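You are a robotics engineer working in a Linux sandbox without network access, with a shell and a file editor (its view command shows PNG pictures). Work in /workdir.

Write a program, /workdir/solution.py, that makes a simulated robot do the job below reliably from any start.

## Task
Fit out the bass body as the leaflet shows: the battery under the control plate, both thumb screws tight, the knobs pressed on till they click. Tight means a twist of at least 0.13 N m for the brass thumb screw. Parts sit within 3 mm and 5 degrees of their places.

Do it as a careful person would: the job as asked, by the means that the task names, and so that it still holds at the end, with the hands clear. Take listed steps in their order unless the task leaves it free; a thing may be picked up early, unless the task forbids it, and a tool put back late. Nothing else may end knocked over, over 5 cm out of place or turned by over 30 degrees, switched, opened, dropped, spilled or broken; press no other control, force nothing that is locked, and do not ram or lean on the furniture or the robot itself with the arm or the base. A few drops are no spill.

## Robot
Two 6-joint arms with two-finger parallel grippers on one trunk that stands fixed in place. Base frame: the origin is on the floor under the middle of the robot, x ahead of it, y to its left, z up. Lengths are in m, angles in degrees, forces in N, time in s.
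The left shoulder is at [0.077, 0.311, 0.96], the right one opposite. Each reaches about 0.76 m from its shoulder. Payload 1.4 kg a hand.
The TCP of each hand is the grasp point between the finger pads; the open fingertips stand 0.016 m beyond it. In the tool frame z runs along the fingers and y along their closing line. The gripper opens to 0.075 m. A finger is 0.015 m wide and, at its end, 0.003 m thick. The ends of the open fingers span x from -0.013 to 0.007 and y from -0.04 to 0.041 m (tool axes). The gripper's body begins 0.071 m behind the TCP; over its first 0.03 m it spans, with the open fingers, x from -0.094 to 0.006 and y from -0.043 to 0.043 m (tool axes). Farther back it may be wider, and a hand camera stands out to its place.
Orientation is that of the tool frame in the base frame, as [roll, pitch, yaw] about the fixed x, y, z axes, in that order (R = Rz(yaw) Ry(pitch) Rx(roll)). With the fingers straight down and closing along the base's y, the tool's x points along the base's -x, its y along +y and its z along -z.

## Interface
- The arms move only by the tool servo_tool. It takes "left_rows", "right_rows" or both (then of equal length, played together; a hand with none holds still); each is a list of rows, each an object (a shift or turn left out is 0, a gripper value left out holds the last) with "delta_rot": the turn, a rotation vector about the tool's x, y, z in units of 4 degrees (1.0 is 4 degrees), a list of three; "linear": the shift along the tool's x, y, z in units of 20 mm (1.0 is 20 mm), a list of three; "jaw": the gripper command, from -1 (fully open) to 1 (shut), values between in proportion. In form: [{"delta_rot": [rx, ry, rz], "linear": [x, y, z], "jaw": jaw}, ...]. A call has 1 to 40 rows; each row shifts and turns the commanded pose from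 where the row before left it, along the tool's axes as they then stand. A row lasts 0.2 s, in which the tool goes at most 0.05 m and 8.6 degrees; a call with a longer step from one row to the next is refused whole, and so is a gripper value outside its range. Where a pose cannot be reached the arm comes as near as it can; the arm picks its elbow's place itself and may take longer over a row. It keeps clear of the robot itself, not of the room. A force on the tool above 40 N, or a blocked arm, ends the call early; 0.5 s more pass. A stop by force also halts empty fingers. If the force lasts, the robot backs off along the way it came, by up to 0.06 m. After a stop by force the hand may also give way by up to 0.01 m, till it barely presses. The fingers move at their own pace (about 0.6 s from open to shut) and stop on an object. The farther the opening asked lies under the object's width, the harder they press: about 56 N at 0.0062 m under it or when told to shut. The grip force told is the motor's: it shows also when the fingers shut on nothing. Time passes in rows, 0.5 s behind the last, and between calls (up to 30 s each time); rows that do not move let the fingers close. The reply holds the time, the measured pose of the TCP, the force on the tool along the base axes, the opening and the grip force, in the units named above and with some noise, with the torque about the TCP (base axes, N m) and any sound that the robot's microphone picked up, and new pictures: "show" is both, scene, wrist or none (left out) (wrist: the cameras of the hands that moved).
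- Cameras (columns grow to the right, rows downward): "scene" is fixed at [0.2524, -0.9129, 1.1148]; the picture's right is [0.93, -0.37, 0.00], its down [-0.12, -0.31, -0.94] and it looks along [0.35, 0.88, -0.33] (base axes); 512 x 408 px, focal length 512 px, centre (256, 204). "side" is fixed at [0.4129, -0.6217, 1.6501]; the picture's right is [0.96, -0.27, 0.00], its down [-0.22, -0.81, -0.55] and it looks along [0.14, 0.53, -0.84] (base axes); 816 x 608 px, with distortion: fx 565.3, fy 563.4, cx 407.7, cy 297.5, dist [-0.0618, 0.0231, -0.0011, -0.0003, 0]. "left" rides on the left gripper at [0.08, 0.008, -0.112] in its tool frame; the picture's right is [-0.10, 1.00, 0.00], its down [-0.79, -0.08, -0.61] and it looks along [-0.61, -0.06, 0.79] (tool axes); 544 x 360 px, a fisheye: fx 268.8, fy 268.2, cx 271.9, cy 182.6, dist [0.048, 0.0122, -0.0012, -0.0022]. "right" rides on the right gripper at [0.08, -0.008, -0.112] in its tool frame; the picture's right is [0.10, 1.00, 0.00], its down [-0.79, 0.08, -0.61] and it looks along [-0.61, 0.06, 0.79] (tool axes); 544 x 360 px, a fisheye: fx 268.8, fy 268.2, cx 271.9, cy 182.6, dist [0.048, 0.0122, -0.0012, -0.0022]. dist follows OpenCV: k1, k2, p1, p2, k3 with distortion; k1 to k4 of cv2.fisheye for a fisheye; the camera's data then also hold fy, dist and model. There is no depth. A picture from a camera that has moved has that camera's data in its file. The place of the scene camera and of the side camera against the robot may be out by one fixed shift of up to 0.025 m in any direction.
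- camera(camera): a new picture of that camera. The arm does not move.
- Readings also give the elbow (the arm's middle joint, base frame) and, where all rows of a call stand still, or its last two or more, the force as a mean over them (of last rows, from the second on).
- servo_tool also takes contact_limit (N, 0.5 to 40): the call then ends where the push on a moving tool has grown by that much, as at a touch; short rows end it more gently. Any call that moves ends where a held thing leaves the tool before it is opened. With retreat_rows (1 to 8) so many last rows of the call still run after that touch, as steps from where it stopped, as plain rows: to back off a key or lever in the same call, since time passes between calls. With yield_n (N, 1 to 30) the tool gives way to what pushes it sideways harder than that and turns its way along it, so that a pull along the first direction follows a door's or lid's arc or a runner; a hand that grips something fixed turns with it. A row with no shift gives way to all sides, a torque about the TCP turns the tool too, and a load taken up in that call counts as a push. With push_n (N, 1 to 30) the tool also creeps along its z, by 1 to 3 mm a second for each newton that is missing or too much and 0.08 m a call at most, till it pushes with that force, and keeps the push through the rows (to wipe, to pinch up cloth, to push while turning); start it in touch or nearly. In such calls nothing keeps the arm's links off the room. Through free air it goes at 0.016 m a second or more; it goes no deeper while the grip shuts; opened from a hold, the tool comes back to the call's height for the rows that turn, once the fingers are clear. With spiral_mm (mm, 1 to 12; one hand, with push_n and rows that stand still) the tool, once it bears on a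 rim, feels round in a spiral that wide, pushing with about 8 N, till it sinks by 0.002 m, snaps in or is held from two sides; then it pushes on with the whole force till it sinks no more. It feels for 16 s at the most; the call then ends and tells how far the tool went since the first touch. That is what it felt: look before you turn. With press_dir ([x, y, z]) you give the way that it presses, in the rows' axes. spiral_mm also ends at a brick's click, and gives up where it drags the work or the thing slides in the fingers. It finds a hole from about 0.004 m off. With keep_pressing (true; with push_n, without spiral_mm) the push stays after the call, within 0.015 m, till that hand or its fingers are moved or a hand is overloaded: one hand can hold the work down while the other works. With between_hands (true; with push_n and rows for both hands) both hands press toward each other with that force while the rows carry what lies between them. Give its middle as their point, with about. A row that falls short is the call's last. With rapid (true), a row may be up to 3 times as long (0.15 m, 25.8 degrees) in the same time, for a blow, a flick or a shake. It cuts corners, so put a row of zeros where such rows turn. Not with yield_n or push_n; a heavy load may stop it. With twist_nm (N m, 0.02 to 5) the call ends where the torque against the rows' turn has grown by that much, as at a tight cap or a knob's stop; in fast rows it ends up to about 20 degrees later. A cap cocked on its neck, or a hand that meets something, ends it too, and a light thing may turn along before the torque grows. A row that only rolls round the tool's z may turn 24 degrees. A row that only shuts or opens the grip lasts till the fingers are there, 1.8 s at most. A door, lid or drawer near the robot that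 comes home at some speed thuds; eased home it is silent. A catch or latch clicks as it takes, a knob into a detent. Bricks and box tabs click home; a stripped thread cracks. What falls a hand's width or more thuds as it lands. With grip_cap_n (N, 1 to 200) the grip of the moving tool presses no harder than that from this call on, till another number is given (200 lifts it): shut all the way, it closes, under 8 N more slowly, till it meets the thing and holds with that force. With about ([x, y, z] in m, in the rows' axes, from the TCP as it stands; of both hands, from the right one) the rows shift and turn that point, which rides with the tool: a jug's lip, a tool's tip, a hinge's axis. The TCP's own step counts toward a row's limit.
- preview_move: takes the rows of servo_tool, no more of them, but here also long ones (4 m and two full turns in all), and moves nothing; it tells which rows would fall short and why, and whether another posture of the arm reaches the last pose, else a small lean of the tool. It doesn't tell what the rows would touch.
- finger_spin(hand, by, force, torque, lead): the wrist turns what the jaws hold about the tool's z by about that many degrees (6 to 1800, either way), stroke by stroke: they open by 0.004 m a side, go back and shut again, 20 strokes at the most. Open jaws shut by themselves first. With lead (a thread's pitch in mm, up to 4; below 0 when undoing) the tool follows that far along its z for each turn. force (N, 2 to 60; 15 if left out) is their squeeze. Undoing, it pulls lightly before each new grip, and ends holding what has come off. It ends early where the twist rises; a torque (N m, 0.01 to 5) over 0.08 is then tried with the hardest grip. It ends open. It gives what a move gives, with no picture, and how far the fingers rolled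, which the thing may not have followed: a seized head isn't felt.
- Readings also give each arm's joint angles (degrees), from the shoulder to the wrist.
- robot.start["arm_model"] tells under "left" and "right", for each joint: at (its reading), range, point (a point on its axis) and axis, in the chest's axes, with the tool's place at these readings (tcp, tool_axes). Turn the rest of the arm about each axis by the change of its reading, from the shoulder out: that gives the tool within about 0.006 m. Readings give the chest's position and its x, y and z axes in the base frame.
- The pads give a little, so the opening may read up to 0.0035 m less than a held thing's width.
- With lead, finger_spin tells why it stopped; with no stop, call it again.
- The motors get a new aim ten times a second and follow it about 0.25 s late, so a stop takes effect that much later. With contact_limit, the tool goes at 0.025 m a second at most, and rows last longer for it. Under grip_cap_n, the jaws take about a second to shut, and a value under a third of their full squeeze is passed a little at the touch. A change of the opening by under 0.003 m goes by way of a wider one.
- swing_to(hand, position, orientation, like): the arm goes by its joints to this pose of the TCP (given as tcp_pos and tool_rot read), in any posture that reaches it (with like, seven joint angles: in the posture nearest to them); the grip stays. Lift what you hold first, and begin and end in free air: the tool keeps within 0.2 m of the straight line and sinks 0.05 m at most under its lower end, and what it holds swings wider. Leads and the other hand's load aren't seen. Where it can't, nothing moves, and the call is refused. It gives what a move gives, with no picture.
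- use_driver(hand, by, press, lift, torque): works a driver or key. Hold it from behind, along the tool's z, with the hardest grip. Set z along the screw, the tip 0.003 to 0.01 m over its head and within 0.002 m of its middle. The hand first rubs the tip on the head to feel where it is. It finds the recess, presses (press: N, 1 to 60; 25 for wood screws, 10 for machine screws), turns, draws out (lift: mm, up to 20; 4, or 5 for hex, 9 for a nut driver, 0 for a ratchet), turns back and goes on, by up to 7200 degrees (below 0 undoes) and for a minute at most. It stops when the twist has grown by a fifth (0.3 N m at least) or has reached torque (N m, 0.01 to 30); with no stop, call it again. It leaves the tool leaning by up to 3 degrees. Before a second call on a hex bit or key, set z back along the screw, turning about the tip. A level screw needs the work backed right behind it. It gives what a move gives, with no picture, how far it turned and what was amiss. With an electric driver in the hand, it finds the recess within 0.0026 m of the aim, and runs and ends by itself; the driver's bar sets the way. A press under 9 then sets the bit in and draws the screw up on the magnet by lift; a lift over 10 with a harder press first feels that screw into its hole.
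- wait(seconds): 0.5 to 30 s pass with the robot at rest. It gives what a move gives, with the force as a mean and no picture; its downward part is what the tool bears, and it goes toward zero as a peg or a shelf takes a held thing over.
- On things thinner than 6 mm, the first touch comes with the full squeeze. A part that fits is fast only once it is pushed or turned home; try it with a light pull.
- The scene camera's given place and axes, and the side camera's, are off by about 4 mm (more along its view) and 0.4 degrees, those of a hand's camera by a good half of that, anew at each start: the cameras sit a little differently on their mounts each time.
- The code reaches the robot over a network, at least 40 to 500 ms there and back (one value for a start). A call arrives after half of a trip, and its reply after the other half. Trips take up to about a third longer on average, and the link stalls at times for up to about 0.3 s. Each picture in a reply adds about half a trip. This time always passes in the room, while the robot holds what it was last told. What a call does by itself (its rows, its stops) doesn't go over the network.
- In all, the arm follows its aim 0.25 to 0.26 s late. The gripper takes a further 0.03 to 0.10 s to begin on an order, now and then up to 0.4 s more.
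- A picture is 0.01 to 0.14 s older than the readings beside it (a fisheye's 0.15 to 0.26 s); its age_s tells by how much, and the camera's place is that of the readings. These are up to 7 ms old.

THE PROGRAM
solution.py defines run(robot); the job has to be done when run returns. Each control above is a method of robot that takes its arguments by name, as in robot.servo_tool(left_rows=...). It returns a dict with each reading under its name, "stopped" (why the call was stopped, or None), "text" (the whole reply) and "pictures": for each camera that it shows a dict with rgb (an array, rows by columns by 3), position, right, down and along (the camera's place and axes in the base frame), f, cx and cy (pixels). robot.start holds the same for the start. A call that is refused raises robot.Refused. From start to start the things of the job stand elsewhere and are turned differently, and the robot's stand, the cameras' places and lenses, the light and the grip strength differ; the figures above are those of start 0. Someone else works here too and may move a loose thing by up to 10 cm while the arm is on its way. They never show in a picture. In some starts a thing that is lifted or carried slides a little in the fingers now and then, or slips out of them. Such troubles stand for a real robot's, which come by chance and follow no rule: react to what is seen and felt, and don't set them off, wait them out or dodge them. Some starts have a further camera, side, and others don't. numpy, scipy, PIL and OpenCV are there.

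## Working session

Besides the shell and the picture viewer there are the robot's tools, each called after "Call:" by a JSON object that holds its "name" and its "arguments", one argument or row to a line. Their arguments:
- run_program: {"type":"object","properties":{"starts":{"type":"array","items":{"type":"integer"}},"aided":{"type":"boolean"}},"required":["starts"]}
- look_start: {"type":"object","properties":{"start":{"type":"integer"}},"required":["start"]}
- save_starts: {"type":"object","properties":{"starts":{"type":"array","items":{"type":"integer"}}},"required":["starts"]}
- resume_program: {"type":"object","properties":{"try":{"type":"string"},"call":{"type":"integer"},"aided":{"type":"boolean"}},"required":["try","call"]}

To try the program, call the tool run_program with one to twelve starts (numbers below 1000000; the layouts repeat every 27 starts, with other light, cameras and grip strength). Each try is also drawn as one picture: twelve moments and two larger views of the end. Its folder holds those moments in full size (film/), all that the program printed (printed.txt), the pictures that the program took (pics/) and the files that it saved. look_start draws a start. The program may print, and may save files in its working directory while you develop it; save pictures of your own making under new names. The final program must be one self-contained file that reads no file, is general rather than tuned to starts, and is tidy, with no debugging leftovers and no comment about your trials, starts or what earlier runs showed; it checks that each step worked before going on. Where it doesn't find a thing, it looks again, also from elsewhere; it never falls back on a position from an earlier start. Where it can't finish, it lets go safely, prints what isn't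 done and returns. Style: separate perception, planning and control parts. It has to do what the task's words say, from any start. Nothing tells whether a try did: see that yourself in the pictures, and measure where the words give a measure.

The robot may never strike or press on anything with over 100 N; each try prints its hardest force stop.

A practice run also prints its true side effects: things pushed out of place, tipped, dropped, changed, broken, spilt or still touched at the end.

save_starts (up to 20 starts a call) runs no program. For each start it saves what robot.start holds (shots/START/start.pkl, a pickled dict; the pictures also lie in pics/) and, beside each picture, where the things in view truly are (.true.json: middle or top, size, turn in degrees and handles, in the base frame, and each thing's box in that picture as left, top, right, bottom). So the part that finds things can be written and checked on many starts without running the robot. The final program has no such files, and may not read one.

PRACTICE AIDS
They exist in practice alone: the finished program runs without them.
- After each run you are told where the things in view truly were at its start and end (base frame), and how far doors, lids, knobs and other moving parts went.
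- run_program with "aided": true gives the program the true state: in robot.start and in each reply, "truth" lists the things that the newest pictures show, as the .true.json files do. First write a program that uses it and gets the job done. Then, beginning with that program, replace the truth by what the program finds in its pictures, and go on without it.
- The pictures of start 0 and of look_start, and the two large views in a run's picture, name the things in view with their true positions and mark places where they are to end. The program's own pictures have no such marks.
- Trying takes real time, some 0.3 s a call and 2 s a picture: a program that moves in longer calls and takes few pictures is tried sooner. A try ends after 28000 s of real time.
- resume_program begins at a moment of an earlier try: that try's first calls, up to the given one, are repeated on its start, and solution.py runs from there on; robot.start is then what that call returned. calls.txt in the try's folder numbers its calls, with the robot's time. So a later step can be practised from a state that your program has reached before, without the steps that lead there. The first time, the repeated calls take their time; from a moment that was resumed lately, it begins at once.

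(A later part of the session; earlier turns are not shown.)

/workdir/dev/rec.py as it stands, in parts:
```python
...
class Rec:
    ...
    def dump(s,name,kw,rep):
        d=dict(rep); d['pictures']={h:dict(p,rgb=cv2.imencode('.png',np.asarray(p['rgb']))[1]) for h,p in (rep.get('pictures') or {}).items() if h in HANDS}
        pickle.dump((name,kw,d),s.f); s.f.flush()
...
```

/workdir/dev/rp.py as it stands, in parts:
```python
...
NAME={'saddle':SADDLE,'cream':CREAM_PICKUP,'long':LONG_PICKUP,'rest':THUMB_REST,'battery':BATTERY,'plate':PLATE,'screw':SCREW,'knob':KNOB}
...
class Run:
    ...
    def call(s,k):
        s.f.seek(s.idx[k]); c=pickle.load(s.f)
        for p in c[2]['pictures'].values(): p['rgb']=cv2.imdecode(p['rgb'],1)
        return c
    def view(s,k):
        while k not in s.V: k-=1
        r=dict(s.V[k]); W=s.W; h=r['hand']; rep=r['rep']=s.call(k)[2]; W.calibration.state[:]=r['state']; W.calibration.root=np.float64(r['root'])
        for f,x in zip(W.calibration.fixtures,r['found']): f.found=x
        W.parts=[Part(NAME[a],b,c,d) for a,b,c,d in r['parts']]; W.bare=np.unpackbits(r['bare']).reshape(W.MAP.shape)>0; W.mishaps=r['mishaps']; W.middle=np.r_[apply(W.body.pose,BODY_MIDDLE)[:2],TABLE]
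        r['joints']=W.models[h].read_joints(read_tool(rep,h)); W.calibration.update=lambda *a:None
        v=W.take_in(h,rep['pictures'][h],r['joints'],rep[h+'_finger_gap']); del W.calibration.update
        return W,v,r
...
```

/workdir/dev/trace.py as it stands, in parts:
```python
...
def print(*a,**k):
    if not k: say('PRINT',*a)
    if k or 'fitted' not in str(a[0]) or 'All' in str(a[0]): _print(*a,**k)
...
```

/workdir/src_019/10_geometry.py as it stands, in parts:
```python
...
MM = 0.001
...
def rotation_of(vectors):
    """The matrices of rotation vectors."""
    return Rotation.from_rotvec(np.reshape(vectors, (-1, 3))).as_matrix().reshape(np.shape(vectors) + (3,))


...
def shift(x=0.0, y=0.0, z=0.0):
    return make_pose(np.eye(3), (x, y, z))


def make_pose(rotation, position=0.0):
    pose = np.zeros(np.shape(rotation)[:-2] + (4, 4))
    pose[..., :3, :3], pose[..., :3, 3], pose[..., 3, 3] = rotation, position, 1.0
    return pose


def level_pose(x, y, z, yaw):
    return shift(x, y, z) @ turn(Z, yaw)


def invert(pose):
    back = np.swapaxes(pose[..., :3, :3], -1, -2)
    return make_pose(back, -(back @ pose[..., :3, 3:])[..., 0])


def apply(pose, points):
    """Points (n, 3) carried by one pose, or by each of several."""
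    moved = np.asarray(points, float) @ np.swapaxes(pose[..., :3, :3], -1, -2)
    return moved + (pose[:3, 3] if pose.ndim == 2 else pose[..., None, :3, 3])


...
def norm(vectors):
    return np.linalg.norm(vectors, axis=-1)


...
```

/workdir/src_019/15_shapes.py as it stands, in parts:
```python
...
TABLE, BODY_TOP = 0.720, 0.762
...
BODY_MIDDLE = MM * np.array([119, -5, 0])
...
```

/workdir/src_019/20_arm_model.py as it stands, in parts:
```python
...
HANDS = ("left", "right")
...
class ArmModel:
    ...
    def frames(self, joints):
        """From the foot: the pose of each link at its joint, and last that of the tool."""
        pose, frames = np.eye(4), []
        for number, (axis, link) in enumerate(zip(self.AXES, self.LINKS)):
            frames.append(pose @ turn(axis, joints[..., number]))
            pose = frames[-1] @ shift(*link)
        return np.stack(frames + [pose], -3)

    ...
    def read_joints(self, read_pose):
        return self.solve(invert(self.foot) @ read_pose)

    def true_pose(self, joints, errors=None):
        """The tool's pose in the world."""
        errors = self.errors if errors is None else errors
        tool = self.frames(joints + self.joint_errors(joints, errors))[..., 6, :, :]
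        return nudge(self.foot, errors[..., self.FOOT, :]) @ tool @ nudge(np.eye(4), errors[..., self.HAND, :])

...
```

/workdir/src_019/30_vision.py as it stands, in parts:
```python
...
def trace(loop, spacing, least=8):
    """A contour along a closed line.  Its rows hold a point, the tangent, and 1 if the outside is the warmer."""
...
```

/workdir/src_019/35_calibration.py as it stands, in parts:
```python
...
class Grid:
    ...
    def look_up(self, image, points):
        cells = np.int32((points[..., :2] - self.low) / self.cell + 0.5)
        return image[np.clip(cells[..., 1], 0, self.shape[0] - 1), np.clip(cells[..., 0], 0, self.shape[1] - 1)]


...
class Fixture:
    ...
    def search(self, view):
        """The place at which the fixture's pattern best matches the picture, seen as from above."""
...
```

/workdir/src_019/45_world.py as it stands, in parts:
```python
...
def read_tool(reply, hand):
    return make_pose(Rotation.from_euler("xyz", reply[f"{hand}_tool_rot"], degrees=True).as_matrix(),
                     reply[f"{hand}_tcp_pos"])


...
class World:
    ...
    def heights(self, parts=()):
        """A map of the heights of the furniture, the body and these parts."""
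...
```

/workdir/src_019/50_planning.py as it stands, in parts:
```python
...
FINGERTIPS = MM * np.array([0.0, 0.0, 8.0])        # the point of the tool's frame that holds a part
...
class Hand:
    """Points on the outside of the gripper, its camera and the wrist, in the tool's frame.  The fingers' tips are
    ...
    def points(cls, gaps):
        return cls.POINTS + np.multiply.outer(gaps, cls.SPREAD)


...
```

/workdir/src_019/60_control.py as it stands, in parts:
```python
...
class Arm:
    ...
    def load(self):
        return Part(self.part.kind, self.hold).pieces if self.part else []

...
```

View /workdir/v/a.png

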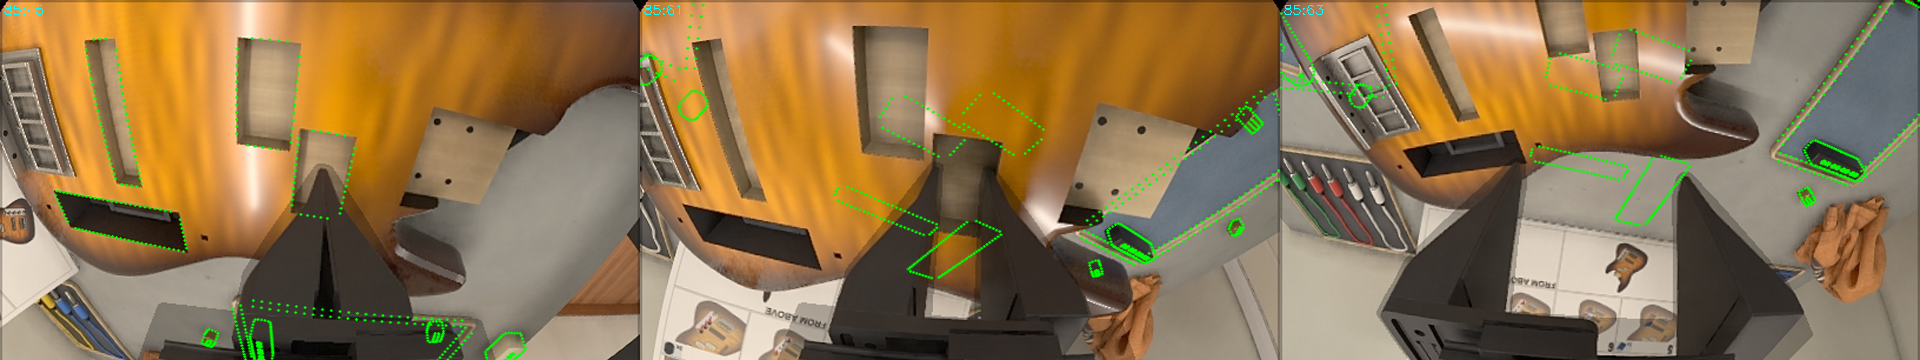

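```bash
cd /workdir; P='inspect|found|PICK|PRINT|fit|gripped|PECK|hold|!|MOVED|stroke|confirm'; ./tt 019 27 'PRINT' | head -30; N=90000 W=190 ./tt 019 27 "$P" | grep -B22 -A14 "don't find its head" 
```

```text
68 PRINT saddle: fitted
129 PRINT saddle: fitted
165 PRINT saddle: fitted
225 PRINT saddle: fitted
252 PRINT cream pickup: fitted
279 PRINT cream pickup: fitted
333 PRINT long pickup: fitted
385 PRINT thumb rest: fitted
446 PRINT battery: fitted
477 PRINT control plate: fitted
596 PRINT thumb screw: the fingers don't find its head
599 PRINT thumb screw: it doesn't come tight
912 PRINT thumb screw: fitted
1161 PRINT thumb screw: fitted
1197 PRINT knob: fitted
1223 PRINT knob: fitted
1254 PRINT knob: fitted
1254 PRINT All parts are fitted.
477 == inspect screw(756,-265,730 y0 t0 s0.85)
482 fit screw 0.94/1.00 [0.3 -0. -0.2 -0. -0.1 0.1] 0.90/1.00 [1.1 0.2 -0. 1.4 -5.6 0.4] TRUE [-2.3 -1.9 1. ] yaw-43 tilt0 z0.730
482 found screw(757,-265,728 y0 t0 s0.88) TRUE [-2.3 -1.9 1. ] yaw-43 tilt0 z0.730
500 == inspect screw(713,-280,728 y0 t0 s0.88)
505 fit screw 0.65/1.00 [0.4 -0.1 -0.3 0. 0. 0. ] 0.86/1.00 [3. -0.6 -2. 8.9 7.9 -1.4] TRUE [-1.9 -3.4 0.2] yaw-54 tilt53 z0.727
505 found screw(713,-277,726 y-2 t53 s0.63) TRUE [-1.9 -3.4 0.2] yaw-54 tilt53 z0.727
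505 PICK screw r seat None w20 r0.65 t49 j6:4 m18 > r0.30 t49 j6:-63 m30 [-2.5 0. 5.4] [352. -370. 727.5]
507 confirm True [1.0, 0.85] [-0.6 -0.7 -0.1 0. -0. -1.4] TRUE [-1.3 -2.7 0.3] yaw-52 tilt53 z0.727
524 gripped 18.2 55.4
533 == inspect screw(351,-369,727 y40 t52 s0.63)
538 fit screw 1.07/1.00 [-0.1 0.1 0.5 -0. 0. -0. ] 1.04/1.00 [-0.2 0. 1. -1.1 1.3 -0.3] TRUE [-2. 0.4 -2. ] yaw-49 tilt53 z0.727
538 found screw(352,-366,728 y39 t52 s0.90) TRUE [-2. 0.4 -2. ] yaw-49 tilt53 z0.727
538 PICK screw r seat 0 w20 r0.31 t-29 j6:-33 m29 > r0.54 t24 j6:29 m24 [0. 0. 7.9] [528.7 -30.8 769.1]
540 confirm True [1.0, 1.14] [0.1 -0. -0. 0. 0. -0.1] TRUE [-2.1 0.5 -2. ] yaw-48 tilt53 z0.727
547 gripped 18.2 56.0
549 hold [-0.5 -0.1 -0.3 0. -0. 0. ] TRUE [1.4 0.1 -0.9] yaw-35 tilt0 z0.797
554 PECK [0. 0.] 5.8 False
555 PECK [0. 0.] 5.3 False
556 PECK [0. 0.] 5.6 False
557 PECK [0. 0.] 3.1 True
562 seatfit screw 0.31/1.00 [-0.3 -0. -0.3 -0.1 -0. 0. ] 0.27/1.00 [-1.1 -6.4 -0.6 1.2 -0.7 0.1] TRUE [9.3 3.9 3.2] yaw-35 tilt0 z0.772
569 stroke 21 z0.6 gap34.3 7 8 4 7 5 1
596 PRINT thumb screw: the fingers don't find its head
599 confirm False [1.0, 0.06] [0. 0. 0. 0. 0. 0.] TRUE [9. -13. -0.1] yaw-23 tilt52 z0.769
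599 PRINT thumb screw: it doesn't come tight
599 == inspect screw(529,-29,769 y0 t0 s0.90)
604 fit screw 0.94/1.00 [0.2 0.1 -0.2 0. -0. -0.3] 0.92/1.00 [1.8 1.1 -1.8 0.5 -14.3 -1.5] TRUE [0.7 -0.2 -0.1] yaw+55 tilt52 z0.769
604 found screw(538,-42,769 y-78 t53 s0.72) TRUE [0.7 -0.2 -0.1] yaw+55 tilt52 z0.769
604 PICK screw r seat 0 w20 r0.54 t8 j6:95 m17 > r0.54 t54 j6:24 m60 [0. 0. 9.9] [530. -29.3 769.1]
606 confirm True [1.0, 0.99] [0.4 0.8 -0. 0. 0. 0.4] TRUE [0.4 -0.9 -0.1] yaw+54 tilt52 z0.769
623 gripped 18.9 52.3
625 hold [-0.1 0.8 0.3 -0. -0.2 -0. ] TRUE [-0.5 -0.2 0.4] yaw+46 tilt6 z0.795
635 PECK [0. 0.] 1.8 False
636 PECK [0. 0.] 1.4 True
641 seatfit screw 0.71/1.00 [0.1 -0.4 0.3 0.7 -0.1 0. ] 0.82/1.00 [-0.1 -0.2 -0.8 -0.2 20.3 -0.3] TRUE [-0.5 -0.1 0.6] yaw+32 tilt0 z0.770
647 stroke 17 z-1.0 gap33.3 6 1 4 8 3
658 stroke 17 z1.8 gap18.5 9 3 15 12 9
```

```bash
cd /workdir; P='inspect|found|PICK|PRINT|fit|gripped|PECK|hold|!|MOVED|stroke|confirm|push|descend'; for s in 89 42; do echo == $s;  N=900000 W=150 ./tt 019 $s "$P" | grep -B14 -A3 "t click"; done;  N=900000 W=150 ./tt 019 42 "$P" | grep -B5 -A3 "PRINT.*fell short"
```

```text
== 89
969 found knob(713,-339,727 y0 t0 s0.58) TRUE [-3.3 -1.4 1.2] yaw+42 tilt0 z0.729
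969 PICK knob r seat 0 w20 r0.65 t48 j6:-12 m20 > r0.49 t48 j6:21 m62 [0. 0. 5.] [504.8 -83.1 776. ]
971 confirm True [1.0, 0.61] [-0.7 -0.1 0.1 -0. 0. -0.2] TRUE [-2.7 -1.4 1.2] yaw+42 tilt0 z0.729
980 descend [0.2 -0.4 0. ] trim [-0.2 -0.5 -3.3]
983 gripped 18.2 54.9
985 hold [0.1 0.1 0.8 -0. -0.3 -0. ] TRUE [-3.7 -1.8 0.2] yaw+43 tilt0 z0.810
994 descend [-0.8 -0.2 -0.6] trim [-0.6 -0.6 -2.4]
995 push [10.4 5. 18.8] [-4.2, -1.4, 6.1] gap18.2
995 PECK [0. 0.] 11.8 False
996 PECK [0. 0.] 3.8 True
997 push [11.9 7.5 14.6] [1.7, -0.8, 2.3] gap18.2
998 push [13.6 6.6 18.4] [-0.6, -0.9, 6.8] gap18.2
999 push [14.9 6. 28.2] [-4.2, -2.4, 9.2] gap18.2
1000 push [18.6 5.3 34.7] [-10.1, -4.3, 14.4] gap18.2
1000 PRINT knob: it doesn't click
1005 descend [-1.6 0. 0.1] trim [0.1 -1.8 -0.9]
1006 push [0. -0.4 2.5] [-0.7, 1.0, 1.3] gap18.2
1009 == inspect knob(533,-333,734 y0 t0 s0.78)
== 42
932 confirm True [1.0, 0.98] [-0.4 -0.3 0. -0. 0. -0.3] TRUE [2.8 1.4 -0.9] yaw+0 tilt0 z0.729
936 descend [-1.6 0. -0.7] trim [-1.1 -0.4 -5.1]
939 gripped 18.0 50.8
941 hold [-0.1 0.4 0.1 -0.1 -0. -0. ] TRUE [1.7 -4.5 0.7] yaw+0 tilt1 z0.811
945 descend [0. 0.5 1. ] trim [0.5 2.3 -0.6]
946 push [1. 1.4 18.6] [-3.1, -2.1, 7.8] gap18.0
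946 PECK [0. 0.] 11.6 False
947 PECK [0. 0.] 11.4 False
948 PECK [0. 0.] 11.3 False
949 PECK [0. 0.] 1.7 True
950 push [3.9 9. 10.7] [2.5, 0.2, 6.0] gap18.0
951 push [3.8 9.1 18.2] [-0.8, 0.6, 7.4] gap18.0
952 push [3.9 9.8 27.4] [-2.7, -2.0, 11.4] gap18.0
953 push [4.1 11. 36. ] [-3.4, -3.3, 17.4] gap18.0
953 PRINT knob: it doesn't click
959 descend [-0.7 -0.2 0.4] trim [-0.4 0.2 -1.4]
960 push [-0.7 0. 2.6] [-0.6, 0.0, 2.1] gap18.0
963 == inspect knob(726,-270,729 y0 t0 s0.80)
668 == inspect screw(324,-279,729 y-4 t90 s0.86)
673 fit screw 1.00/1.00 [-0. -0. 0. -0. -0. -0.1] 1.01/1.00 [-0.1 -0.1 0.1 1.5 -0.6 0.1] TRUE [2. -1.4 0.2] yaw+93 tilt90 z0.730
673 found screw(333,-280,729 y-4 t90 s0.86) TRUE [2. -1.4 0.2] yaw+93 tilt90 z0.730
673 PICK screw r seat None w20 r0.26 t49 j6:7 m3 > r0.46 t-42 j6:-66 m23 [-4.4 -0.8 5.4] [370. 36. 772.]
674 ! servo_tool {'right hand out of reach, approached as far as the arm can': "row 34 (row 34: the arm would meet the robot's body; short by 0.009 m 
675 PRINT thumb screw: the arm fell short of a pose
675 == inspect screw(333,-280,729 y-4 t90 s0.86)
680 fit screw 0.90/1.00 [-0. 0.1 0.4 0. -0.1 0.4] 0.89/1.00 [-0.1 0.1 0.6 2.7 -0.1 0.9] TRUE [2.2 -0.9 -0.5] yaw+84 tilt90 z0.730
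680 found screw(333,-281,730 y4 t90 s0.79) TRUE [2.2 -0.9 -0.5] yaw+84 tilt90 z0.730
```

```bash
cd /workdir; cat > dev/pk.py <<'E'
"pecks per insertion: digits = readings per descent (1 = straight in); ! = setback after"
import re,sys,glob,collections,numpy as np
D=collections.defaultdict(list); H=collections.defaultdict(list)
for run in sys.argv[1:]:
  for d in sorted(glob.glob(f'/workdir/runs/{run}_start*')):
    s=d.split('start')[-1]; cur=None
    for l in open(d+'/trace.txt'):
        m=re.match(r'(\d+) PICK (\w+) . seat (\d).*> r\S+ t(-?\d+)',l)
        if m: cur=[m[2],[],m[1],m[4]]; first=True
        elif cur and ' hold ' in l:
            cur[1].append(0); m=re.search(r'TRUE \[(.*?)\]',l)
            if m and first: H[cur[0]].append(np.hypot(*map(float,m[1].split()[:2]))); first=False
        elif cur and 'PECK' in l: cur[1][-1]+=1
        elif cur and 'PRINT' in l:
            t=''.join(map(str,cur[1])); ok='fitted' in l
            if t.strip('0'): D[cur[0]].append(t if ok and len(t)<4 else f'{t}{"" if ok else "!"}({s}:{cur[2]} t{cur[3]})')
            cur=None
for k,v in D.items():
    c=collections.Counter(v); print(k,' '.join(f'{a}x{b}' if b>1 else a for a,b in sorted(c.items(),key=lambda x:(len(x[0]),x[0]))),'| hold err',np.round(np.percentile([h for h in H[k] if h<20] or [0],[50,80,95]),1))
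E
python dev/pk.py 019; python dev/pk.py 017 | cut -c1-420
```

```text
saddle 1x32 2x5 3 4 41x3 42 4441(27:73 t6) 444444444!(70:47 t42) | hold err [1.2 1.8 2.4]
cream 1x17 2x3 3x2 | hold err [1.3 1.6 1.7]
long 1x10 41 44444440!(33:230 t42) | hold err [1.3 1.7 2.7]
rest 1x10 2 41 | hold err [1.8 2.6 3.4]
battery 1x11 4444(34:385 t0) | hold err [1.4 2.5 2.8]
plate 1x10 2 3 | hold err [1.4 1.7 2.3]
screw 1x11 2 3x3 41x2 441 442 443 4!(34:490 t0) 4!(27:538 t24) 44444(29:642 t24) 4444441(126:495 t24) | hold err [1.5 2.4 4. ]
knob 1x27 2 3 41x3 441 2!(89:969 t48) 4!(42:930 t42) | hold err [1.8 3.5 4.1]
saddle 1x33 11x7 111 1111(5:107 t48) 1111(21:158 t48) 11111(22:129 t42) 111111(19:172 t12) 1111111(11:129 t48) 111111111!(16:45 t42) 111111111!(19:45 t48) 111111111!(4:127 t42) 111111111!(4:250 t48) 111111111!(4:371 t30) 111111111!(22:200 t12) | hold err [1.1 1.9 3.2]
cream 1x21 11 1111(18:613 t42) 11111(18:539 t48) 111111111!(23:173 t42) | hold err [1.3 1.9 3.1]
long 1x10 1111(22:473 t42) | hold err [1.4 2.  2.3]
rest 1x11 1111(5:285 t30) | hold err [2.1 2.4 3.2]
battery 1x11 11 | hold err [2.  2.7 3.2]
plate 1x11 11111(8:626 t36) | hold err [1.7 3.3 3.8]
screw 1x7 11x5 111x3 11!(24:354 t0) 111111(21:405 t0) 11111111111(22:629 t0) 11111111111(23:529 t42) 11111111111111!(8:725 t18) 11111111111111!(18:933 t60) 11111111111111!(4:1004 t42) | hold err [2.  2.6 2.8]
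knob 1x24 11x2 1111(17:848 t0) 1!(19:1187 t-36) | hold err [2.4 3.3 3.8]
```

```bash
cd /workdir; P='inspect|found|PICK|PRINT|fit|gripped|PECK|hold|!|MOVED|stroke|confirm|push|descend'; N=900000 W=150 ./tt 019 33 "$P" | grep -B9 -A3 "PRINT.*force on"; N=900000 W=150 ./tt 019 34 "$P" | grep -B9 -A12 "PRINT.*t sit in";  N=900000 W=130 ./tt 019 70 'PICK|PRINT|hold|push' | grep -B19 "PRINT.*t go in"
```

```text
341 descend [1.3 -0.5 0.4] trim [0.9 -2.5 2.6]
342 push [1.3 -2.5 11.6] [-0.5, 1.8, 6.5] gap19.5
342 PECK [-0.5 1.9] 4.6 False
343 PECK [-0.5 1.9] 4.5 False
344 PECK [-0.5 1.9] 4.4 False
345 PECK [-0.5 1.9] 4.5 False
347 hold [-0.1 -0.7 0.7 0. -0. -0. ] TRUE [0.9 1.2 0.8] yaw+0 tilt1 z0.792
351 descend [-0.8 -0.2 0.9] trim [-0.3 -2.2 2.6]
352 ! servo_tool {'stopped': 'stopped in row 7 (left hand): the force on the tool passed its limit at 40 N (the readings are from after the stop); the
352 PRINT long pickup: stopped in row 7 (left hand): the force on the tool passed its limit at 40 N (the readings are from after the stop); the comman
357 descend [-0.9 -0. -0.9] trim [1.1 -1.9 1.8]
358 push [0.4 0.1 2.6] [-2.3, -0.6, 2.6] gap19.5
361 == inspect long(458,332,737 y19 t0 s0.79)
--
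564 fit screw 1.03/1.00 [-0. 0. 0.2 -0. -0. -0.1] 1.03/1.00 [-0.1 0.1 0.4 -0.2 0.4 -0.1] TRUE [-2. 0.5 -0.5] yaw-100 tilt90 z0.730
564 found screw(339,-394,730 y-69 t90 s0.87) TRUE [-2. 0.5 -0.5] yaw-100 tilt90 z0.730
564 PICK screw r seat 0 w20 r0.29 t-24 j6:-94 m23 > r0.51 t66 j6:-71 m22 [-2.5 0. 5.4] [489.6 -18.6 769.1]
567 confirm True [1.0, 0.98] [1.9 0.3 -0.1 0.1 0. 0.2] TRUE [-3.8 0.1 -0.4] yaw+92 tilt90 z0.730
571 descend [-1.3 0.5 0.4] trim [-0.2 -1.2 -0.7]
574 gripped 18.5 50.2
576 hold [-0. 0.5 -0.7 0.3 0. 0. ] TRUE [-0.1 -0.9 0.9] yaw+19 tilt1 z0.796
585 descend [-0.6 1.5 0.5] trim [0.7 -0.9 -1.6]
586 ! servo_tool {'stopped': 'stopped in row 5 (right hand): the force on the tool passed its limit at 40 N (the readings are from after the stop); th
586 PRINT thumb screw: stopped in row 5 (right hand): the force on the tool passed its limit at 40 N (the readings are from after the stop); the comma
591 descend [0.1 -0.6 -1.4] trim [-0. -0.9 -0.7]
592 push [0.5 -0.5 4. ] [-1.9, 0.4, 1.6] gap18.5
595 == inspect screw(535,-357,730 y0 t0 s0.84)
501 hold [-0.6 0.3 0. -0. -0. 0. ] TRUE [3.4 1. -0.2] yaw+101 tilt33 z0.795
505 descend [-0.3 -0.4 -2.3] trim [-0.7 1.5 -1.3]
506 push [-0.2 -0.2 11.4] [3.6, 1.4, 4.5] gap19.8
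506 PECK [0. 0.] 4.4 False
507 PECK [0. 0.] 3.5 False
508 PECK [0. 0.] 3.3 False
509 PECK [0. 0.] 1.1 True
510 push [5.4 1.9 13.1] [3.1, 0.4, 4.2] gap19.8
514 seatfit screw STRAYED 0.41/1.00 [-2. 0.3 0.4 -0. -0.2 -0. ] 0.82/1.00 [3.9 1.9 -2.3 -3.6 5. 0.4] TRUE [5.3 0.8 3.2] yaw+147 tilt44 z0.770
514 PRINT thumb screw: it doesn't sit in its seat
514 == inspect screw(536,-126,766 y0 t6 s0.71)
520 PRINT thumb screw: it isn't where it was seen
520 == inspect screw(344,-309,730 y0 t0 s0.96)
525 fit screw 0.97/1.00 [-0.3 -0. 0.4 0. -0. -0. ] 0.97/1.00 [-0.7 0.1 1.1 0.9 0.3 -0.3] TRUE [-0.7 1.2 -1. ] yaw+49 tilt0 z0.730
525 found screw(343,-309,730 y0 t0 s0.80) TRUE [-0.7 1.2 -1. ] yaw+49 tilt0 z0.730
525 PICK screw r seat 0 w20 r0.28 t0 j6:0 m54 > r0.50 t0 j6:94 m21 [0. 0. 7.9] [532.4 -128. 769.1]
527 confirm True [1.0, 0.92] [0.7 -0.3 0.1 0. 0. -0.2] TRUE [-1.4 1.4 -1.1] yaw+50 tilt0 z0.730
531 descend [1.2 -1. 0.4] trim [0.7 -1. -1.7]
534 gripped 18.2 54.0
536 hold [0.1 0.1 -0. -0. -0. -0. ] TRUE [0.1 -0. -0.9] yaw+50 tilt2 z0.796
545 descend [-1. 0.8 -1.9] trim [0.3 1.9 -7.8]
546 push [-0.6 1.1 12.7] [0.5, -0.6, 6.7] gap18.4
47 PICK saddle l seat 0 w22 r0.59 t42 j6:48 m13 > r0.42 t42 j6:40 m54 [0. 0. 9.4] [330.9 -24.1 772.2]
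58 hold [0.1 0.1 0.5 0.2 0. 0. ] TRUE [0.7 0. 0.6] yaw+0 tilt1 z0.797
68 push [-0.3 -1.2 9.6] [-0.4, 3.4, 10.0] gap20.8
73 hold [0.1 0.1 0.5 0.1 0. 0. ] TRUE [0.4 -0.7 0.7] yaw+0 tilt1 z0.796
78 push [-0. -1.3 9.4] [-1.5, 2.9, 7.1] gap20.8
83 hold [0.1 0.1 0.5 0.1 0. 0. ] TRUE [0.3 -0.2 0.6] yaw+0 tilt0 z0.796
88 push [-0.2 -0.8 9.4] [-2.0, 3.8, 7.8] gap20.8
93 hold [0.1 0.1 0.5 0.2 0. 0. ] TRUE [0.1 0.1 1. ] yaw+0 tilt1 z0.796
98 push [-0.2 -1.3 9.2] [-3.1, 2.9, 9.5] gap20.8
103 hold [0.1 0.1 0.5 0.1 0. 0. ] TRUE [0.3 -0.3 0.4] yaw+0 tilt0 z0.796
108 push [0.8 -1.5 9.2] [-2.4, 3.3, 7.1] gap20.8
113 hold [0.1 0.1 0.5 0.1 0. 0. ] TRUE [-0.1 -0.4 0.5] yaw+0 tilt1 z0.796
118 push [0.4 -0.5 10. ] [-3.0, 3.7, 11.0] gap20.8
123 hold [0.1 0.2 0.5 0.1 0. 0. ] TRUE [0.7 -0.6 0.2] yaw+0 tilt1 z0.796
133 push [0.5 -3.1 9.4] [-0.8, 1.9, 5.9] gap20.8
138 hold [-0.1 0.2 0.5 -0. -0. 0. ] TRUE [0.4 -0.5 0.2] yaw+0 tilt1 z0.797
148 push [-0.1 -0.1 9.4] [1.5, 3.0, 7.8] gap20.8
153 hold [0.1 0.1 0.4 0.2 0. 0. ] TRUE [0.1 -0.5 1. ] yaw+0 tilt1 z0.796
158 push [-0.9 -0.6 9.2] [-3.3, 3.5, 7.4] gap20.8
162 PRINT saddle: it doesn't go into its seat
```

```bash
cd /workdir/dev; cat > pk2.py <<'E'
"peck readings against the truth -> /tmp/pk.pkl"
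from rp import *; import re,glob
SEAT={'saddle':772.2,'cream':762,'long':762,'rest':770,'battery':736.5,'plate':765,'screw':770,'knob':776}
out=[]
for run in sys.argv[1:]:
  for d in sorted(glob.glob(f'/workdir/runs/{run}_start*')):
    s=d.split('start')[-1]; cur=None; R=Run(run,s)
    if s=='85': continue
    for l in open(d+'/trace.txt'):
        m=re.match(r'(\d+) PICK (\w+) (.) seat (\d).*> r\S+ t(-?\d+)',l)
        if m: cur=dict(s=s,call=int(m[1]),kind=m[2],hand={'l':'left','r':'right'}[m[3]],seat=int(m[4]),tilt=int(m[5]),p=[]); out.append(cur)
        elif cur and ' hold ' in l: cur['p'].append([])
        elif cur and 'PECK' in l:
            k=int(l.split()[0]); R.f.seek(R.idx[k]); rep=pickle.load(R.f)[2]; tcp=np.array(rep[cur['hand']+'_tcp_pos'])
            T=[t for t in rep['truth'] if cur['kind'] in t['name']]; B=[t for t in rep['truth'] if 'body' in t['name']]
            if not T or not B: continue
            t=min(T,key=lambda t:norm(t['centre']-tcp)); bp=level_pose(*B[0]['centre'][:2],BODY_TOP,B[0]['yaw'])@shift(*-BODY_MIDDLE)
            e=(np.array(t['centre'])-apply(bp,MM*np.array(NAME[cur['kind']].seats[cur['seat']])))*1000
            cur['p'][-1].append((float(l.split()[-2]),t['centre'][2]*1000-SEAT[cur['kind']],*e[:2],t['tilt'],*tcp*1000,l.split()[-1]=='True'))
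        elif cur and 'PRINT' in l: cur['ok']='fitted' in l; cur=None
pickle.dump(out,open('/tmp/pk.pkl','wb'))
E
python pk2.py 019; cat > n.py <<'E'
import pickle,numpy as np
np.set_printoptions(suppress=True,precision=1,linewidth=200)
O=pickle.load(open('/tmp/pk.pkl','rb'))
for k in 'saddle cream long rest battery plate screw knob'.split():
    b=np.array([(c['tilt'],c['p'][0][0][0]-c['p'][0][0][1]) for c in O if c['kind']==k and c['p'] and c['p'][0]])
    print(k,len(b),np.percentile(b[:,1],[0,10,50,90,100]),'tilt>30',np.median(b[b[:,0]>30,1]) if (b[:,0]>30).any() else '')
for c in O:
    if sum(map(len,c['p']))>8 or (not c.get('ok') and sum(map(len,c['p']))):
        print(c['s'],c['call'],c['kind'],c['tilt'],c.get('ok'))
        for p in c['p'][:5]: print('    ',' | '.join('%.1f/%.0f (%.0f,%.0f) t%d'%q[:5] for q in p))
E
python n.py
```

```text
saddle 45 [-2.  -1.6 -0.8 -0.3  2.2] tilt>30 -0.8499999999999546
cream 22 [-2.5 -2.1 -1.  -0.5 -0.3] tilt>30 -1.0
long 12 [-2.1 -0.2  0.5  0.8  1. ] tilt>30 -0.9999999999999998
rest 11 [-1.9 -1.7 -0.6  0.7  1.4] tilt>30 -0.1
battery 11 [-2.3 -2.  -1.4 -0.9 -0.8] tilt>30 
plate 11 [-0.6 -0.3  0.   0.9  1. ] tilt>30 0.55
screw 24 [-2.3 -1.5 -0.1  0.8  2.9] tilt>30 -1.2
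knob 35 [-2.6 -1.8 -0.9  0.1  0.7] tilt>30 -1.2
126 495 screw 24 True
     2.6/2 (2,0) t0 | 1.8/2 (2,0) t0 | 2.0/2 (2,0) t0 | 1.8/2 (3,0) t1
     4.2/5 (0,2) t0 | 4.3/5 (1,2) t1 | 4.1/5 (2,3) t1 | 4.3/5 (4,4) t1
     2.0/2 (2,0) t0 | 2.1/2 (2,0) t0 | 2.0/2 (2,0) t1 | 2.1/2 (3,0) t1
     5.0/5 (3,4) t0 | 4.6/5 (3,4) t0 | 4.8/5 (6,5) t1 | 4.6/5 (7,5) t1
     4.9/5 (3,2) t1 | 4.8/5 (3,2) t0 | 4.5/5 (4,3) t0 | 4.6/5 (5,3) t0
27 73 saddle 6 True
     7.0/5 (0,-3) t1 | 6.9/6 (0,-3) t1 | 6.8/6 (1,-3) t1 | 7.1/6 (1,-4) t1
     6.3/5 (0,-2) t1 | 6.3/5 (0,-2) t1 | 6.2/6 (1,-2) t1 | 6.4/6 (2,-2) t1
     6.1/5 (0,-2) t1 | 6.4/6 (1,-2) t1 | 6.4/6 (1,-2) t1 | 6.3/6 (2,-2) t1
     1.4/-0 (1,-0) t1
27 538 screw 24 False
     5.8/5 (3,2) t1 | 5.3/5 (8,5) t1 | 5.6/5 (9,5) t1 | 3.1/2 (11,5) t2
29 642 screw 24 True
     2.0/4 (1,-1) t1 | 1.9/4 (2,-1) t1 | 1.8/4 (2,-1) t1 | 1.9/4 (2,-1) t1
     2.0/4 (1,-1) t1 | 2.0/4 (2,-1) t1 | 1.8/4 (2,-1) t1 | 1.7/4 (2,-0) t2
     1.9/4 (1,-2) t1 | 1.9/4 (1,-2) t1 | 1.9/4 (1,-1) t1 | 1.7/4 (1,-1) t2
     2.7/5 (1,1) t1 | 2.4/5 (3,3) t1 | 2.6/5 (6,3) t1 | 2.7/5 (8,4) t1
     1.9/4 (0,-2) t0 | 1.7/4 (0,-2) t0 | 1.8/4 (0,-2) t1 | 1.6/4 (0,-1) t1
33 230 long 42 False
     4.9/7 (1,-0) t1 | 4.9/7 (1,-0) t2 | 4.8/7 (1,-1) t2 | 4.9/7 (1,-1) t2
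     4.5/7 (1,-0) t1 | 5.0/7 (1,-1) t2 | 4.9/7 (1,-1) t2 | 4.9/7 (1,-1) t2
     4.8/7 (1,-1) t1 | 4.8/7 (1,-1) t2 | 4.8/7 (1,-1) t2 | 4.8/7 (1,-1) t2
     4.5/7 (1,-0) t1 | 4.8/7 (1,-0) t2 | 4.7/7 (1,-1) t2 | 4.7/7 (1,-1) t2
     4.7/7 (-0,-0) t1 | 4.6/7 (1,-0) t1 | 4.5/7 (1,-1) t1 | 4.5/7 (1,-1) t1
34 385 battery 0 True
     3.1/4 (1,1) t1 | 2.9/4 (1,1) t0 | 2.7/4 (1,1) t0 | 2.7/4 (2,1) t0
     3.2/4 (1,1) t1 | 2.5/4 (1,1) t0 | 2.7/4 (1,1) t0 | 2.2/4 (1,1) t1
     3.0/4 (1,1) t1 | 2.9/4 (1,1) t0 | 2.4/4 (2,1) t0 | 2.3/4 (2,1) t1
     2.6/4 (2,1) t1 | 2.2/4 (2,1) t1 | 2.0/4 (2,1) t1 | 1.6/2 (2,1) t2
34 490 screw 0 False
     4.4/4 (2,2) t33 | 3.5/4 (3,3) t33 | 3.3/4 (6,4) t34 | 1.1/1 (9,4) t34
42 930 knob 42 False
     11.6/13 (3,3) t2 | 11.4/13 (4,5) t3 | 11.3/13 (6,7) t3 | 1.7/3 (6,11) t3
42 996 knob 0 True
     11.6/13 (3,1) t1 | 11.4/13 (5,1) t2 | 11.5/13 (5,1) t1 | 11.5/13 (7,1) t1
     11.3/13 (1,-1) t1 | 11.2/13 (2,-0) t2 | 11.1/13 (3,-0) t1 | 11.1/13 (5,-0) t1
     -1.3/0 (-1,-0) t0
70 47 saddle 42 False
     2.6/4 (0,-3) t0 | 2.9/4 (1,-3) t1 | 2.9/4 (1,-3) t1 | 2.9/4 (1,-3) t2
     2.4/4 (0,-3) t0 | 2.5/4 (1,-3) t1 | 2.5/4 (1,-3) t1 | 2.5/4 (1,-3) t1
     2.4/4 (0,-3) t0 | 2.4/4 (1,-3) t1 | 2.6/4 (1,-3) t1 | 2.7/4 (1,-3) t2
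     2.2/4 (0,-3) t1 | 2.1/4 (1,-3) t1 | 2.4/4 (1,-3) t1 | 2.7/4 (1,-3) t2
     2.2/4 (0,-3) t0 | 2.4/4 (0,-3) t1 | 2.2/4 (0,-3) t1 | 2.2/4 (1,-3) t1
70 472 screw 0 True
     4.5/5 (4,-0) t1 | 4.5/5 (4,-0) t1 | 4.5/5 (4,-0) t1 | 4.5/5 (4,-0) t1
     4.7/5 (4,-0) t1 | 4.8/5 (4,-0) t1 | 4.8/5 (4,-0) t1 | 4.8/5 (4,-0) t1
     2.5/2 (3,-2) t1 | 2.0/2 (3,-2) t1
70 765 screw -36 True
     7.9/5 (0,2) t1 | 8.2/5 (2,3) t2 | 7.8/5 (2,4) t2 | 7.8/5 (2,4) t3
     8.6/5 (2,3) t1 | 8.0/5 (3,3) t2 | 8.0/5 (5,3) t2 | 7.8/5 (4,3) t3
     3.8/0 (2,-1) t0 | 3.6/0 (2,-1) t0 | 3.3/0 (2,-1) t0
89 711 screw 0 True
     2.8/2 (1,-0) t1 | 3.0/2 (1,-0) t1 | 3.0/2 (1,-0) t1 | 2.6/2 (2,-0) t2
     2.8/2 (1,-0) t1 | 2.6/2 (1,-0) t0 | 2.6/2 (1,-0) t1 | 2.6/2 (2,-0) t1
     0.3/0 (1,-1) t0
89 969 knob 48 False
     11.8/14 (6,6) t3 | 3.8/5 (8,8) t3
```

```bash
cd /workdir/dev; cat ../src/10_geometry.py | head -90; cat > n.py <<'E'
from rp import *
np.set_printoptions(suppress=True,precision=2,linewidth=200)
for s in (27,42,70):
    R=Run('019',s); rep=R.call(0)[2]; M=R.W.models; C={h:read_tool(rep,h) for h in HANDS}; D={h:[] for h in HANDS}
    for k in range(1,len(R.idx)):
        R.f.seek(R.idx[k]); n,kw,rep=pickle.load(R.f)
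        h=kw.get('hand') or ('left' if 'left_rows' in kw else 'right')
        for r in kw.get(h+'_rows',[]): C[h]=C[h]@make_pose(rotation_of(np.radians(r['delta_rot'])*4),np.array(r['linear'])*.02)
        if n=='swing_to' or 'now the measured' in rep['text']: C[h]=read_tool(rep,h); continue
        m=M[h]; q=m.read_joints(read_tool(rep,h)); a=m.read_joints(C[h]); F=m.frames(q); ax=(F[:6,:3,:3]@m.AXES[...,None])[...,0]
        tau=np.cross(ax,F[6,:3,3]-F[:6,:3,3])@rep[h+'_wrist_force']+ax@rep[h+'_wrist_torque']
        D[h].append(np.r_[np.radians(a-q),tau])
    for h in HANDS:
        A=np.array(D[h]); print(s,h,np.array([np.polyfit(A[:,i],A[:,6+i],1)[0] for i in range(6)]),np.array([np.corrcoef(A[:,i],A[:,6+i])[0,1] for i in range(6)]),np.degrees(np.percentile(abs(A[:,:6]),60,0)))
E
python n.py
```

```text
# ======================================================================================================
# Geometry
# ======================================================================================================

MM = 0.001
X, Y, Z = np.eye(3)


def rotation_of(vectors):
    """The matrices of rotation vectors."""
    return Rotation.from_rotvec(np.reshape(vectors, (-1, 3))).as_matrix().reshape(np.shape(vectors) + (3,))


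def turn(axis, degrees):
    """The pose that turns about an axis through the origin; several angles give several poses."""
    return make_pose(rotation_of(np.radians(degrees)[..., None] * axis))


def shift(x=0.0, y=0.0, z=0.0):
    return make_pose(np.eye(3), (x, y, z))


def make_pose(rotation, position=0.0):
    pose = np.zeros(np.shape(rotation)[:-2] + (4, 4))
    pose[..., :3, :3], pose[..., :3, 3], pose[..., 3, 3] = rotation, position, 1.0
    return pose


def level_pose(x, y, z, yaw):
    return shift(x, y, z) @ turn(Z, yaw)


def invert(pose):
    back = np.swapaxes(pose[..., :3, :3], -1, -2)
    return make_pose(back, -(back @ pose[..., :3, 3:])[..., 0])


def apply(pose, points):
    """Points (n, 3) carried by one pose, or by each of several."""
    moved = np.asarray(points, float) @ np.swapaxes(pose[..., :3, :3], -1, -2)
    return moved + (pose[:3, 3] if pose.ndim == 2 else pose[..., None, :3, 3])


def nudge(pose, twist):
    """The pose shifted by twist[:3] and turned about its own origin by twist[3:], in the outer axes."""
    return make_pose(rotation_of(twist[..., 3:]) @ pose[:3, :3], pose[:3, 3] + twist[..., :3])


def twist_between(first, second):
    """The twist with which nudge takes the first pose to the second."""
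    rotation = Rotation.from_matrix(second[:3, :3] @ first[:3, :3].T).as_rotvec()
    return np.r_[second[:3, 3] - first[:3, 3], rotation]


def gap_between(first, second):
    """How far apart two poses are: (distance, degrees)."""
    twist = twist_between(first, second)
    return norm(twist[:3]), np.degrees(norm(twist[3:]))


def norm(vectors):
    return np.linalg.norm(vectors, axis=-1)


def dot(first, second):
    return np.sum(first * second, -1)


def unit(vectors):
    return vectors / (norm(vectors)[..., None] + 1e-12)


def yaw_of(pose):
    return np.degrees(np.arctan2(pose[1, 0], pose[0, 0]))


def tilt_of(pose):
    return np.degrees(np.arccos(np.clip(pose[..., 2, 2], -1.0, 1.0)))


def wrap(degrees, period=360.0):
    return (degrees + period / 2) % period - period / 2

27 left [-21.68 -53.51 -32.28 -11.74   0.2   -6.21] [-0.18 -0.61 -0.21 -0.16  0.01 -0.17] [0.14 0.46 0.39 0.48 0.29 0.15]
27 right [-20.27 -26.9  -41.88  11.74  -0.76  -7.97] [-0.17 -0.21 -0.24  0.1  -0.03 -0.28] [0.15 0.43 0.42 0.51 0.22 0.28]
42 left [-35.68 -47.78  -6.8   -7.74  -2.84  -2.2 ] [-0.23 -0.6  -0.06 -0.14 -0.09 -0.1 ] [0.14 0.46 0.33 0.44 0.25 0.21]
42 right [ -0.86 -36.31 -24.24  -4.84  -7.64  -3.8 ] [-0.01 -0.49 -0.16 -0.08 -0.39 -0.2 ] [0.16 0.5  0.38 0.46 0.24 0.28]
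70 left [-19.92 -61.86 -33.83 -10.12 -12.61  -8.77] [-0.23 -0.81 -0.24 -0.2  -0.47 -0.35] [0.22 0.41 0.3  0.47 0.23 0.19]
70 right [  0.4  -33.45 -30.09  -4.9   -5.8   -3.32] [ 0.01 -0.39 -0.21 -0.06 -0.32 -0.18] [0.23 0.45 0.37 0.42 0.23 0.29]
```

```bash
cd /workdir; N=900000 W=170 ./tt 019 33 '^(230|23[0-9]|24[0-9]|25[0-3]|36[0-9]|37[0-9]|38[0-9]) ' | grep -v look; cd dev; cat > n.py <<'E'
from rp import *
np.set_printoptions(suppress=True,precision=1,linewidth=200)
R=Run('019',33)
for k in (341,342,345,351,352,584,585,586):
    W,v,r=R.view(k); n,kw,rep=R.call(k); h=r['hand']; m=W.models[h]; T=m.true_pose(m.read_joints(read_tool(rep,h)))
    P=apply(T,Hand.points(rep[h+'_finger_gap'])); H=W.heights(W.parts); c=P[:,2]-W.MAP.look_up(H,P); i=np.argsort(c)[:2]
    j=len(Hand.FINGERS)+np.argmin(c[len(Hand.FINGERS):])
    print(k,rep[h+'_wrist_force'],rep[h+'_wrist_torque'],c[i]*1000,(Hand.POINTS[i]*1000).tolist()[0],'housing',c[j]*1000,Hand.POINTS[j]*1000,(P[j]-T[:3,3])*1000,[(t['centre'],t['yaw'],t['tilt']) for t in rep['truth'] if r['held'][0] in t['name'] and t['centre'][2]>.75])
print(R.call(352)[2]['text'][-330:])
E
python n.py; python rp.py 019 held 33:347,576
```

```text
230 fit long 0.91/1.00 [0.1 -0. -0.1 0.3 0.5 -0. ] 0.95/1.00 [0.1 -0. -0.2 1.2 1.8 0.1] TRUE [1.6 -1.4 0.1] yaw+0 tilt0 z0.732
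230 found long(657,308,731 y149 t1 s0.79) TRUE [1.6 -1.4 0.1] yaw+0 tilt0 z0.732
230 PICK long l seat 0 w20 r0.59 t42 j6:-61 m5 > r0.43 t42 j6:65 m47 [0. 18. 10.8] [439.8 65.9 762. ]
232 confirm True [1.0, 0.95] [0.6 -1.1 -0.7 -0.3 0.1 0.3] TRUE [1. -0.2 0.8] yaw+0 tilt0 z0.732
241 descend [0.7 -1.1 1.3] trim [0.3 -0.5 -2.5]
244 lift True 17.8 gap 19.5>19.5
244 gripped 19.5 48.9
247 hold [-0.2 -0.6 0.6 0.2 -0. 0.1] TRUE [1.2 2.2 0.5] yaw+0 tilt1 z0.793
251 descend [0.6 -0.1 0.6] trim [1.2 -2. 1.7]
252 push [0.1 -0.7 11.9] [-1.1, 2.1, 5.8] gap19.5
252 PECK [0. 0.] 4.9 False
253 PECK [0. 0.] 4.9 False
361 == inspect long(458,332,737 y19 t0 s0.79)
366 fit long 1.10/1.00 [-0.1 -0. 0.1 -0.1 0.1 -0. ] 1.10/1.00 [-0.1 -0. 0.1 -0.2 0.4 -0. ] TRUE [3.3 1.5 -0.6] yaw+0 tilt0 z0.737
366 found long(457,331,737 y20 t0 s0.93) TRUE [3.3 1.5 -0.6] yaw+0 tilt0 z0.737
366 PICK long l seat 0 w20 r0.40 t0 j6:68 m49 > r0.45 t0 j6:53 m37 [0. 0. 10.8] [440. 67. 762.]
368 confirm True [1.0, 0.94] [0.2 0.5 0.2 0.1 0. -0.1] TRUE [3.1 0.9 -0.7] yaw+0 tilt0 z0.737
372 descend [0.8 -0.9 -0.3] trim [-0.9 -1.1 -3.5]
375 lift True 16.2 gap 19.3>19.3
375 gripped 19.3 48.9
377 hold [-0. 0. 0.6 -0.3 0. -0.3] TRUE [0.8 0.3 -0.8] yaw+0 tilt1 z0.795
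381 descend [0.5 -0.2 0.2] trim [-0. -0.2 -0.8]
382 push [0.3 -0.4 7.5] [-0.9, 0.0, 3.2] gap19.3
382 PECK [0. 0.] 0.5 True
383 push [0.1 -0.8 12.1] [-1.2, 0.9, 5.6] gap19.3
387 seatfit long 1.05/0.86 [0. -0.5 0.6 0.4 0.1 0.2] 1.04/0.86 [-0.1 -0.1 1.5 1. 0.5 0.1] TRUE [0.9 0.1 -0.6] yaw+0 tilt0 z0.762
387 PRINT long pickup: fitted
387 == inspect rest(387,-219,732 y96 t0 s0.85)
341 [-1.0, 0.3, -0.1] [0.04, -0.03, 0.02] [9.6 9.6] [5.0, -2.5, 16.0] housing 62.30195373745373 [  72.  -24. -114.] [-22.7 129.8  37.3] [([0.441, 0.065, 0.778], 179.0, 1)]
342 [-0.5, 1.8, 6.5] [0.13, 0.21, -0.11] [-0.6 -0.5] [5.0, -2.5, 16.0] housing 50.60531956743053 [  72.  -24. -114.] [-22.4 130.2  35.9] [([0.441, 0.063, 0.769], 179.0, 1)]
345 [-6.5, 3.2, 6.5] [0.17, -0.07, -0.11] [-0.9 -0.9] [5.0, 2.5, 16.0] housing 50.28235037815853 [  72.    -2.3 -114. ] [ -0.  130.   35.7] [([0.441, 0.062, 0.769], 179.0, 2)]
351 [0.0, 0.4, 0.6] [0.02, 0.01, -0.01] [10.2 10.2] [5.0, -0.0, 16.0] housing 63.88028983249961 [  72.    -2.3 -114. ] [ -0.7 129.3  38.3] [([0.439, 0.062, 0.778], 179.0, 0)]
352 [0.2, 1.2, 0.4] [0.07, 0.07, -0.02] [0.4 0.4] [5.0, 2.5, 16.0] housing 53.12120164672818 [  72.    -2.3 -114. ] [ -1.1 129.5  37.4] [([0.441, 0.062, 0.769], 179.0, 0)]
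584 [-3.3, 0.1, 1.3] [0.01, 0.01, 0.04] [12.2 12.3] [117.0, -24.0, -137.0] housing 12.248264211669246 [ 117.  -24. -137.] [  51.7 -166.7  -50.9] [([0.488, -0.022, 0.78], 119.0, 1)]
585 [5.9, -0.5, -1.6] [0.01, 0.04, 0.03] [10.8 10.9] [117.0, -24.0, -137.0] housing 10.830334438190592 [ 117.  -24. -137.] [  52.2 -166.5  -50.9] [([0.489, -0.021, 0.778], 119.0, 1)]
586 [0.6, 0.2, -0.1] [-0.02, 0.02, -0.02] [4.1 4.1] [7.5, -0.0, 13.000000000000002] housing 4.25314843653124 [ 117.  -24. -137.] [  51.4 -167.   -50.1] [([0.49, -0.022, 0.771], 119.0, 1)]
ut the tool's z of: [50.0, -190.0]
chest position: [-0.0, -0.0, 0.96]
chest axes: [[1.0, 0.0, 0.0], [0.0, 1.0, 0.0], [0.0, 0.0, 1.0]]
stops so far: 1, the hardest at 40 N
stopped in row 7 (left hand): the force on the tool passed its limit at 40 N (the readings are from after the stop); the commanded pose is now the measured one
```

```bash
cd /workdir/dev; cat > n.py <<'E'
from rp import *
np.set_printoptions(suppress=True,precision=1,linewidth=200)
R=Run('019',33)
for k in (342,):
    W,v,r=R.view(k); n,kw,rep=R.call(k); h=r['hand']; m=W.models[h]; T=m.true_pose(m.read_joints(read_tool(rep,h)))
    print(apply(invert(r['held'][1]),FINGERTIPS)*1000,apply(T,[(.005,.012,.016),(.005,-.012,.016)])*1000,(T@r['held'][1])[:3,3]*1000)
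    print([(a,(b[:3,3]*1000).round().tolist(),d) for a,b,c,d in r['parts'] if b[2,3]>.75])
    print([(t['name'][:12],t['centre'],t['tilt']) for t in rep['truth'] if t['centre'][2]>.75],rep['left_tool_rot'])
E
python n.py
```

```text
[ 0.2 20.4  4.2] [[453.1  83.7 761.5]
 [429.1  83.9 761.4]] [440.6  65.  766.8]
[('saddle', [375.0, 95.0, 772.0], 3), ('saddle', [375.0, 76.0, 772.0], 2), ('saddle', [375.0, 57.0, 772.0], 1), ('saddle', [374.0, 39.0, 772.0], 0), ('cream', [564.0, 43.0, 762.0], 0), ('cream', [532.0, 86.0, 762.0], 1)]
[('long black p', [0.441, 0.063, 0.769], 1), ('short cream ', [0.565, 0.039, 0.762], 0), ('short cream ', [0.534, 0.081, 0.762], 0), ('brass saddle', [0.375, 0.074, 0.772], 0), ('brass saddle', [0.376, 0.092, 0.772], 0), ('brass saddle', [0.375, 0.054, 0.772], 0), ('brass saddle', [0.375, 0.036, 0.772], 0)] [176.4, 44.2, 86.3]
```

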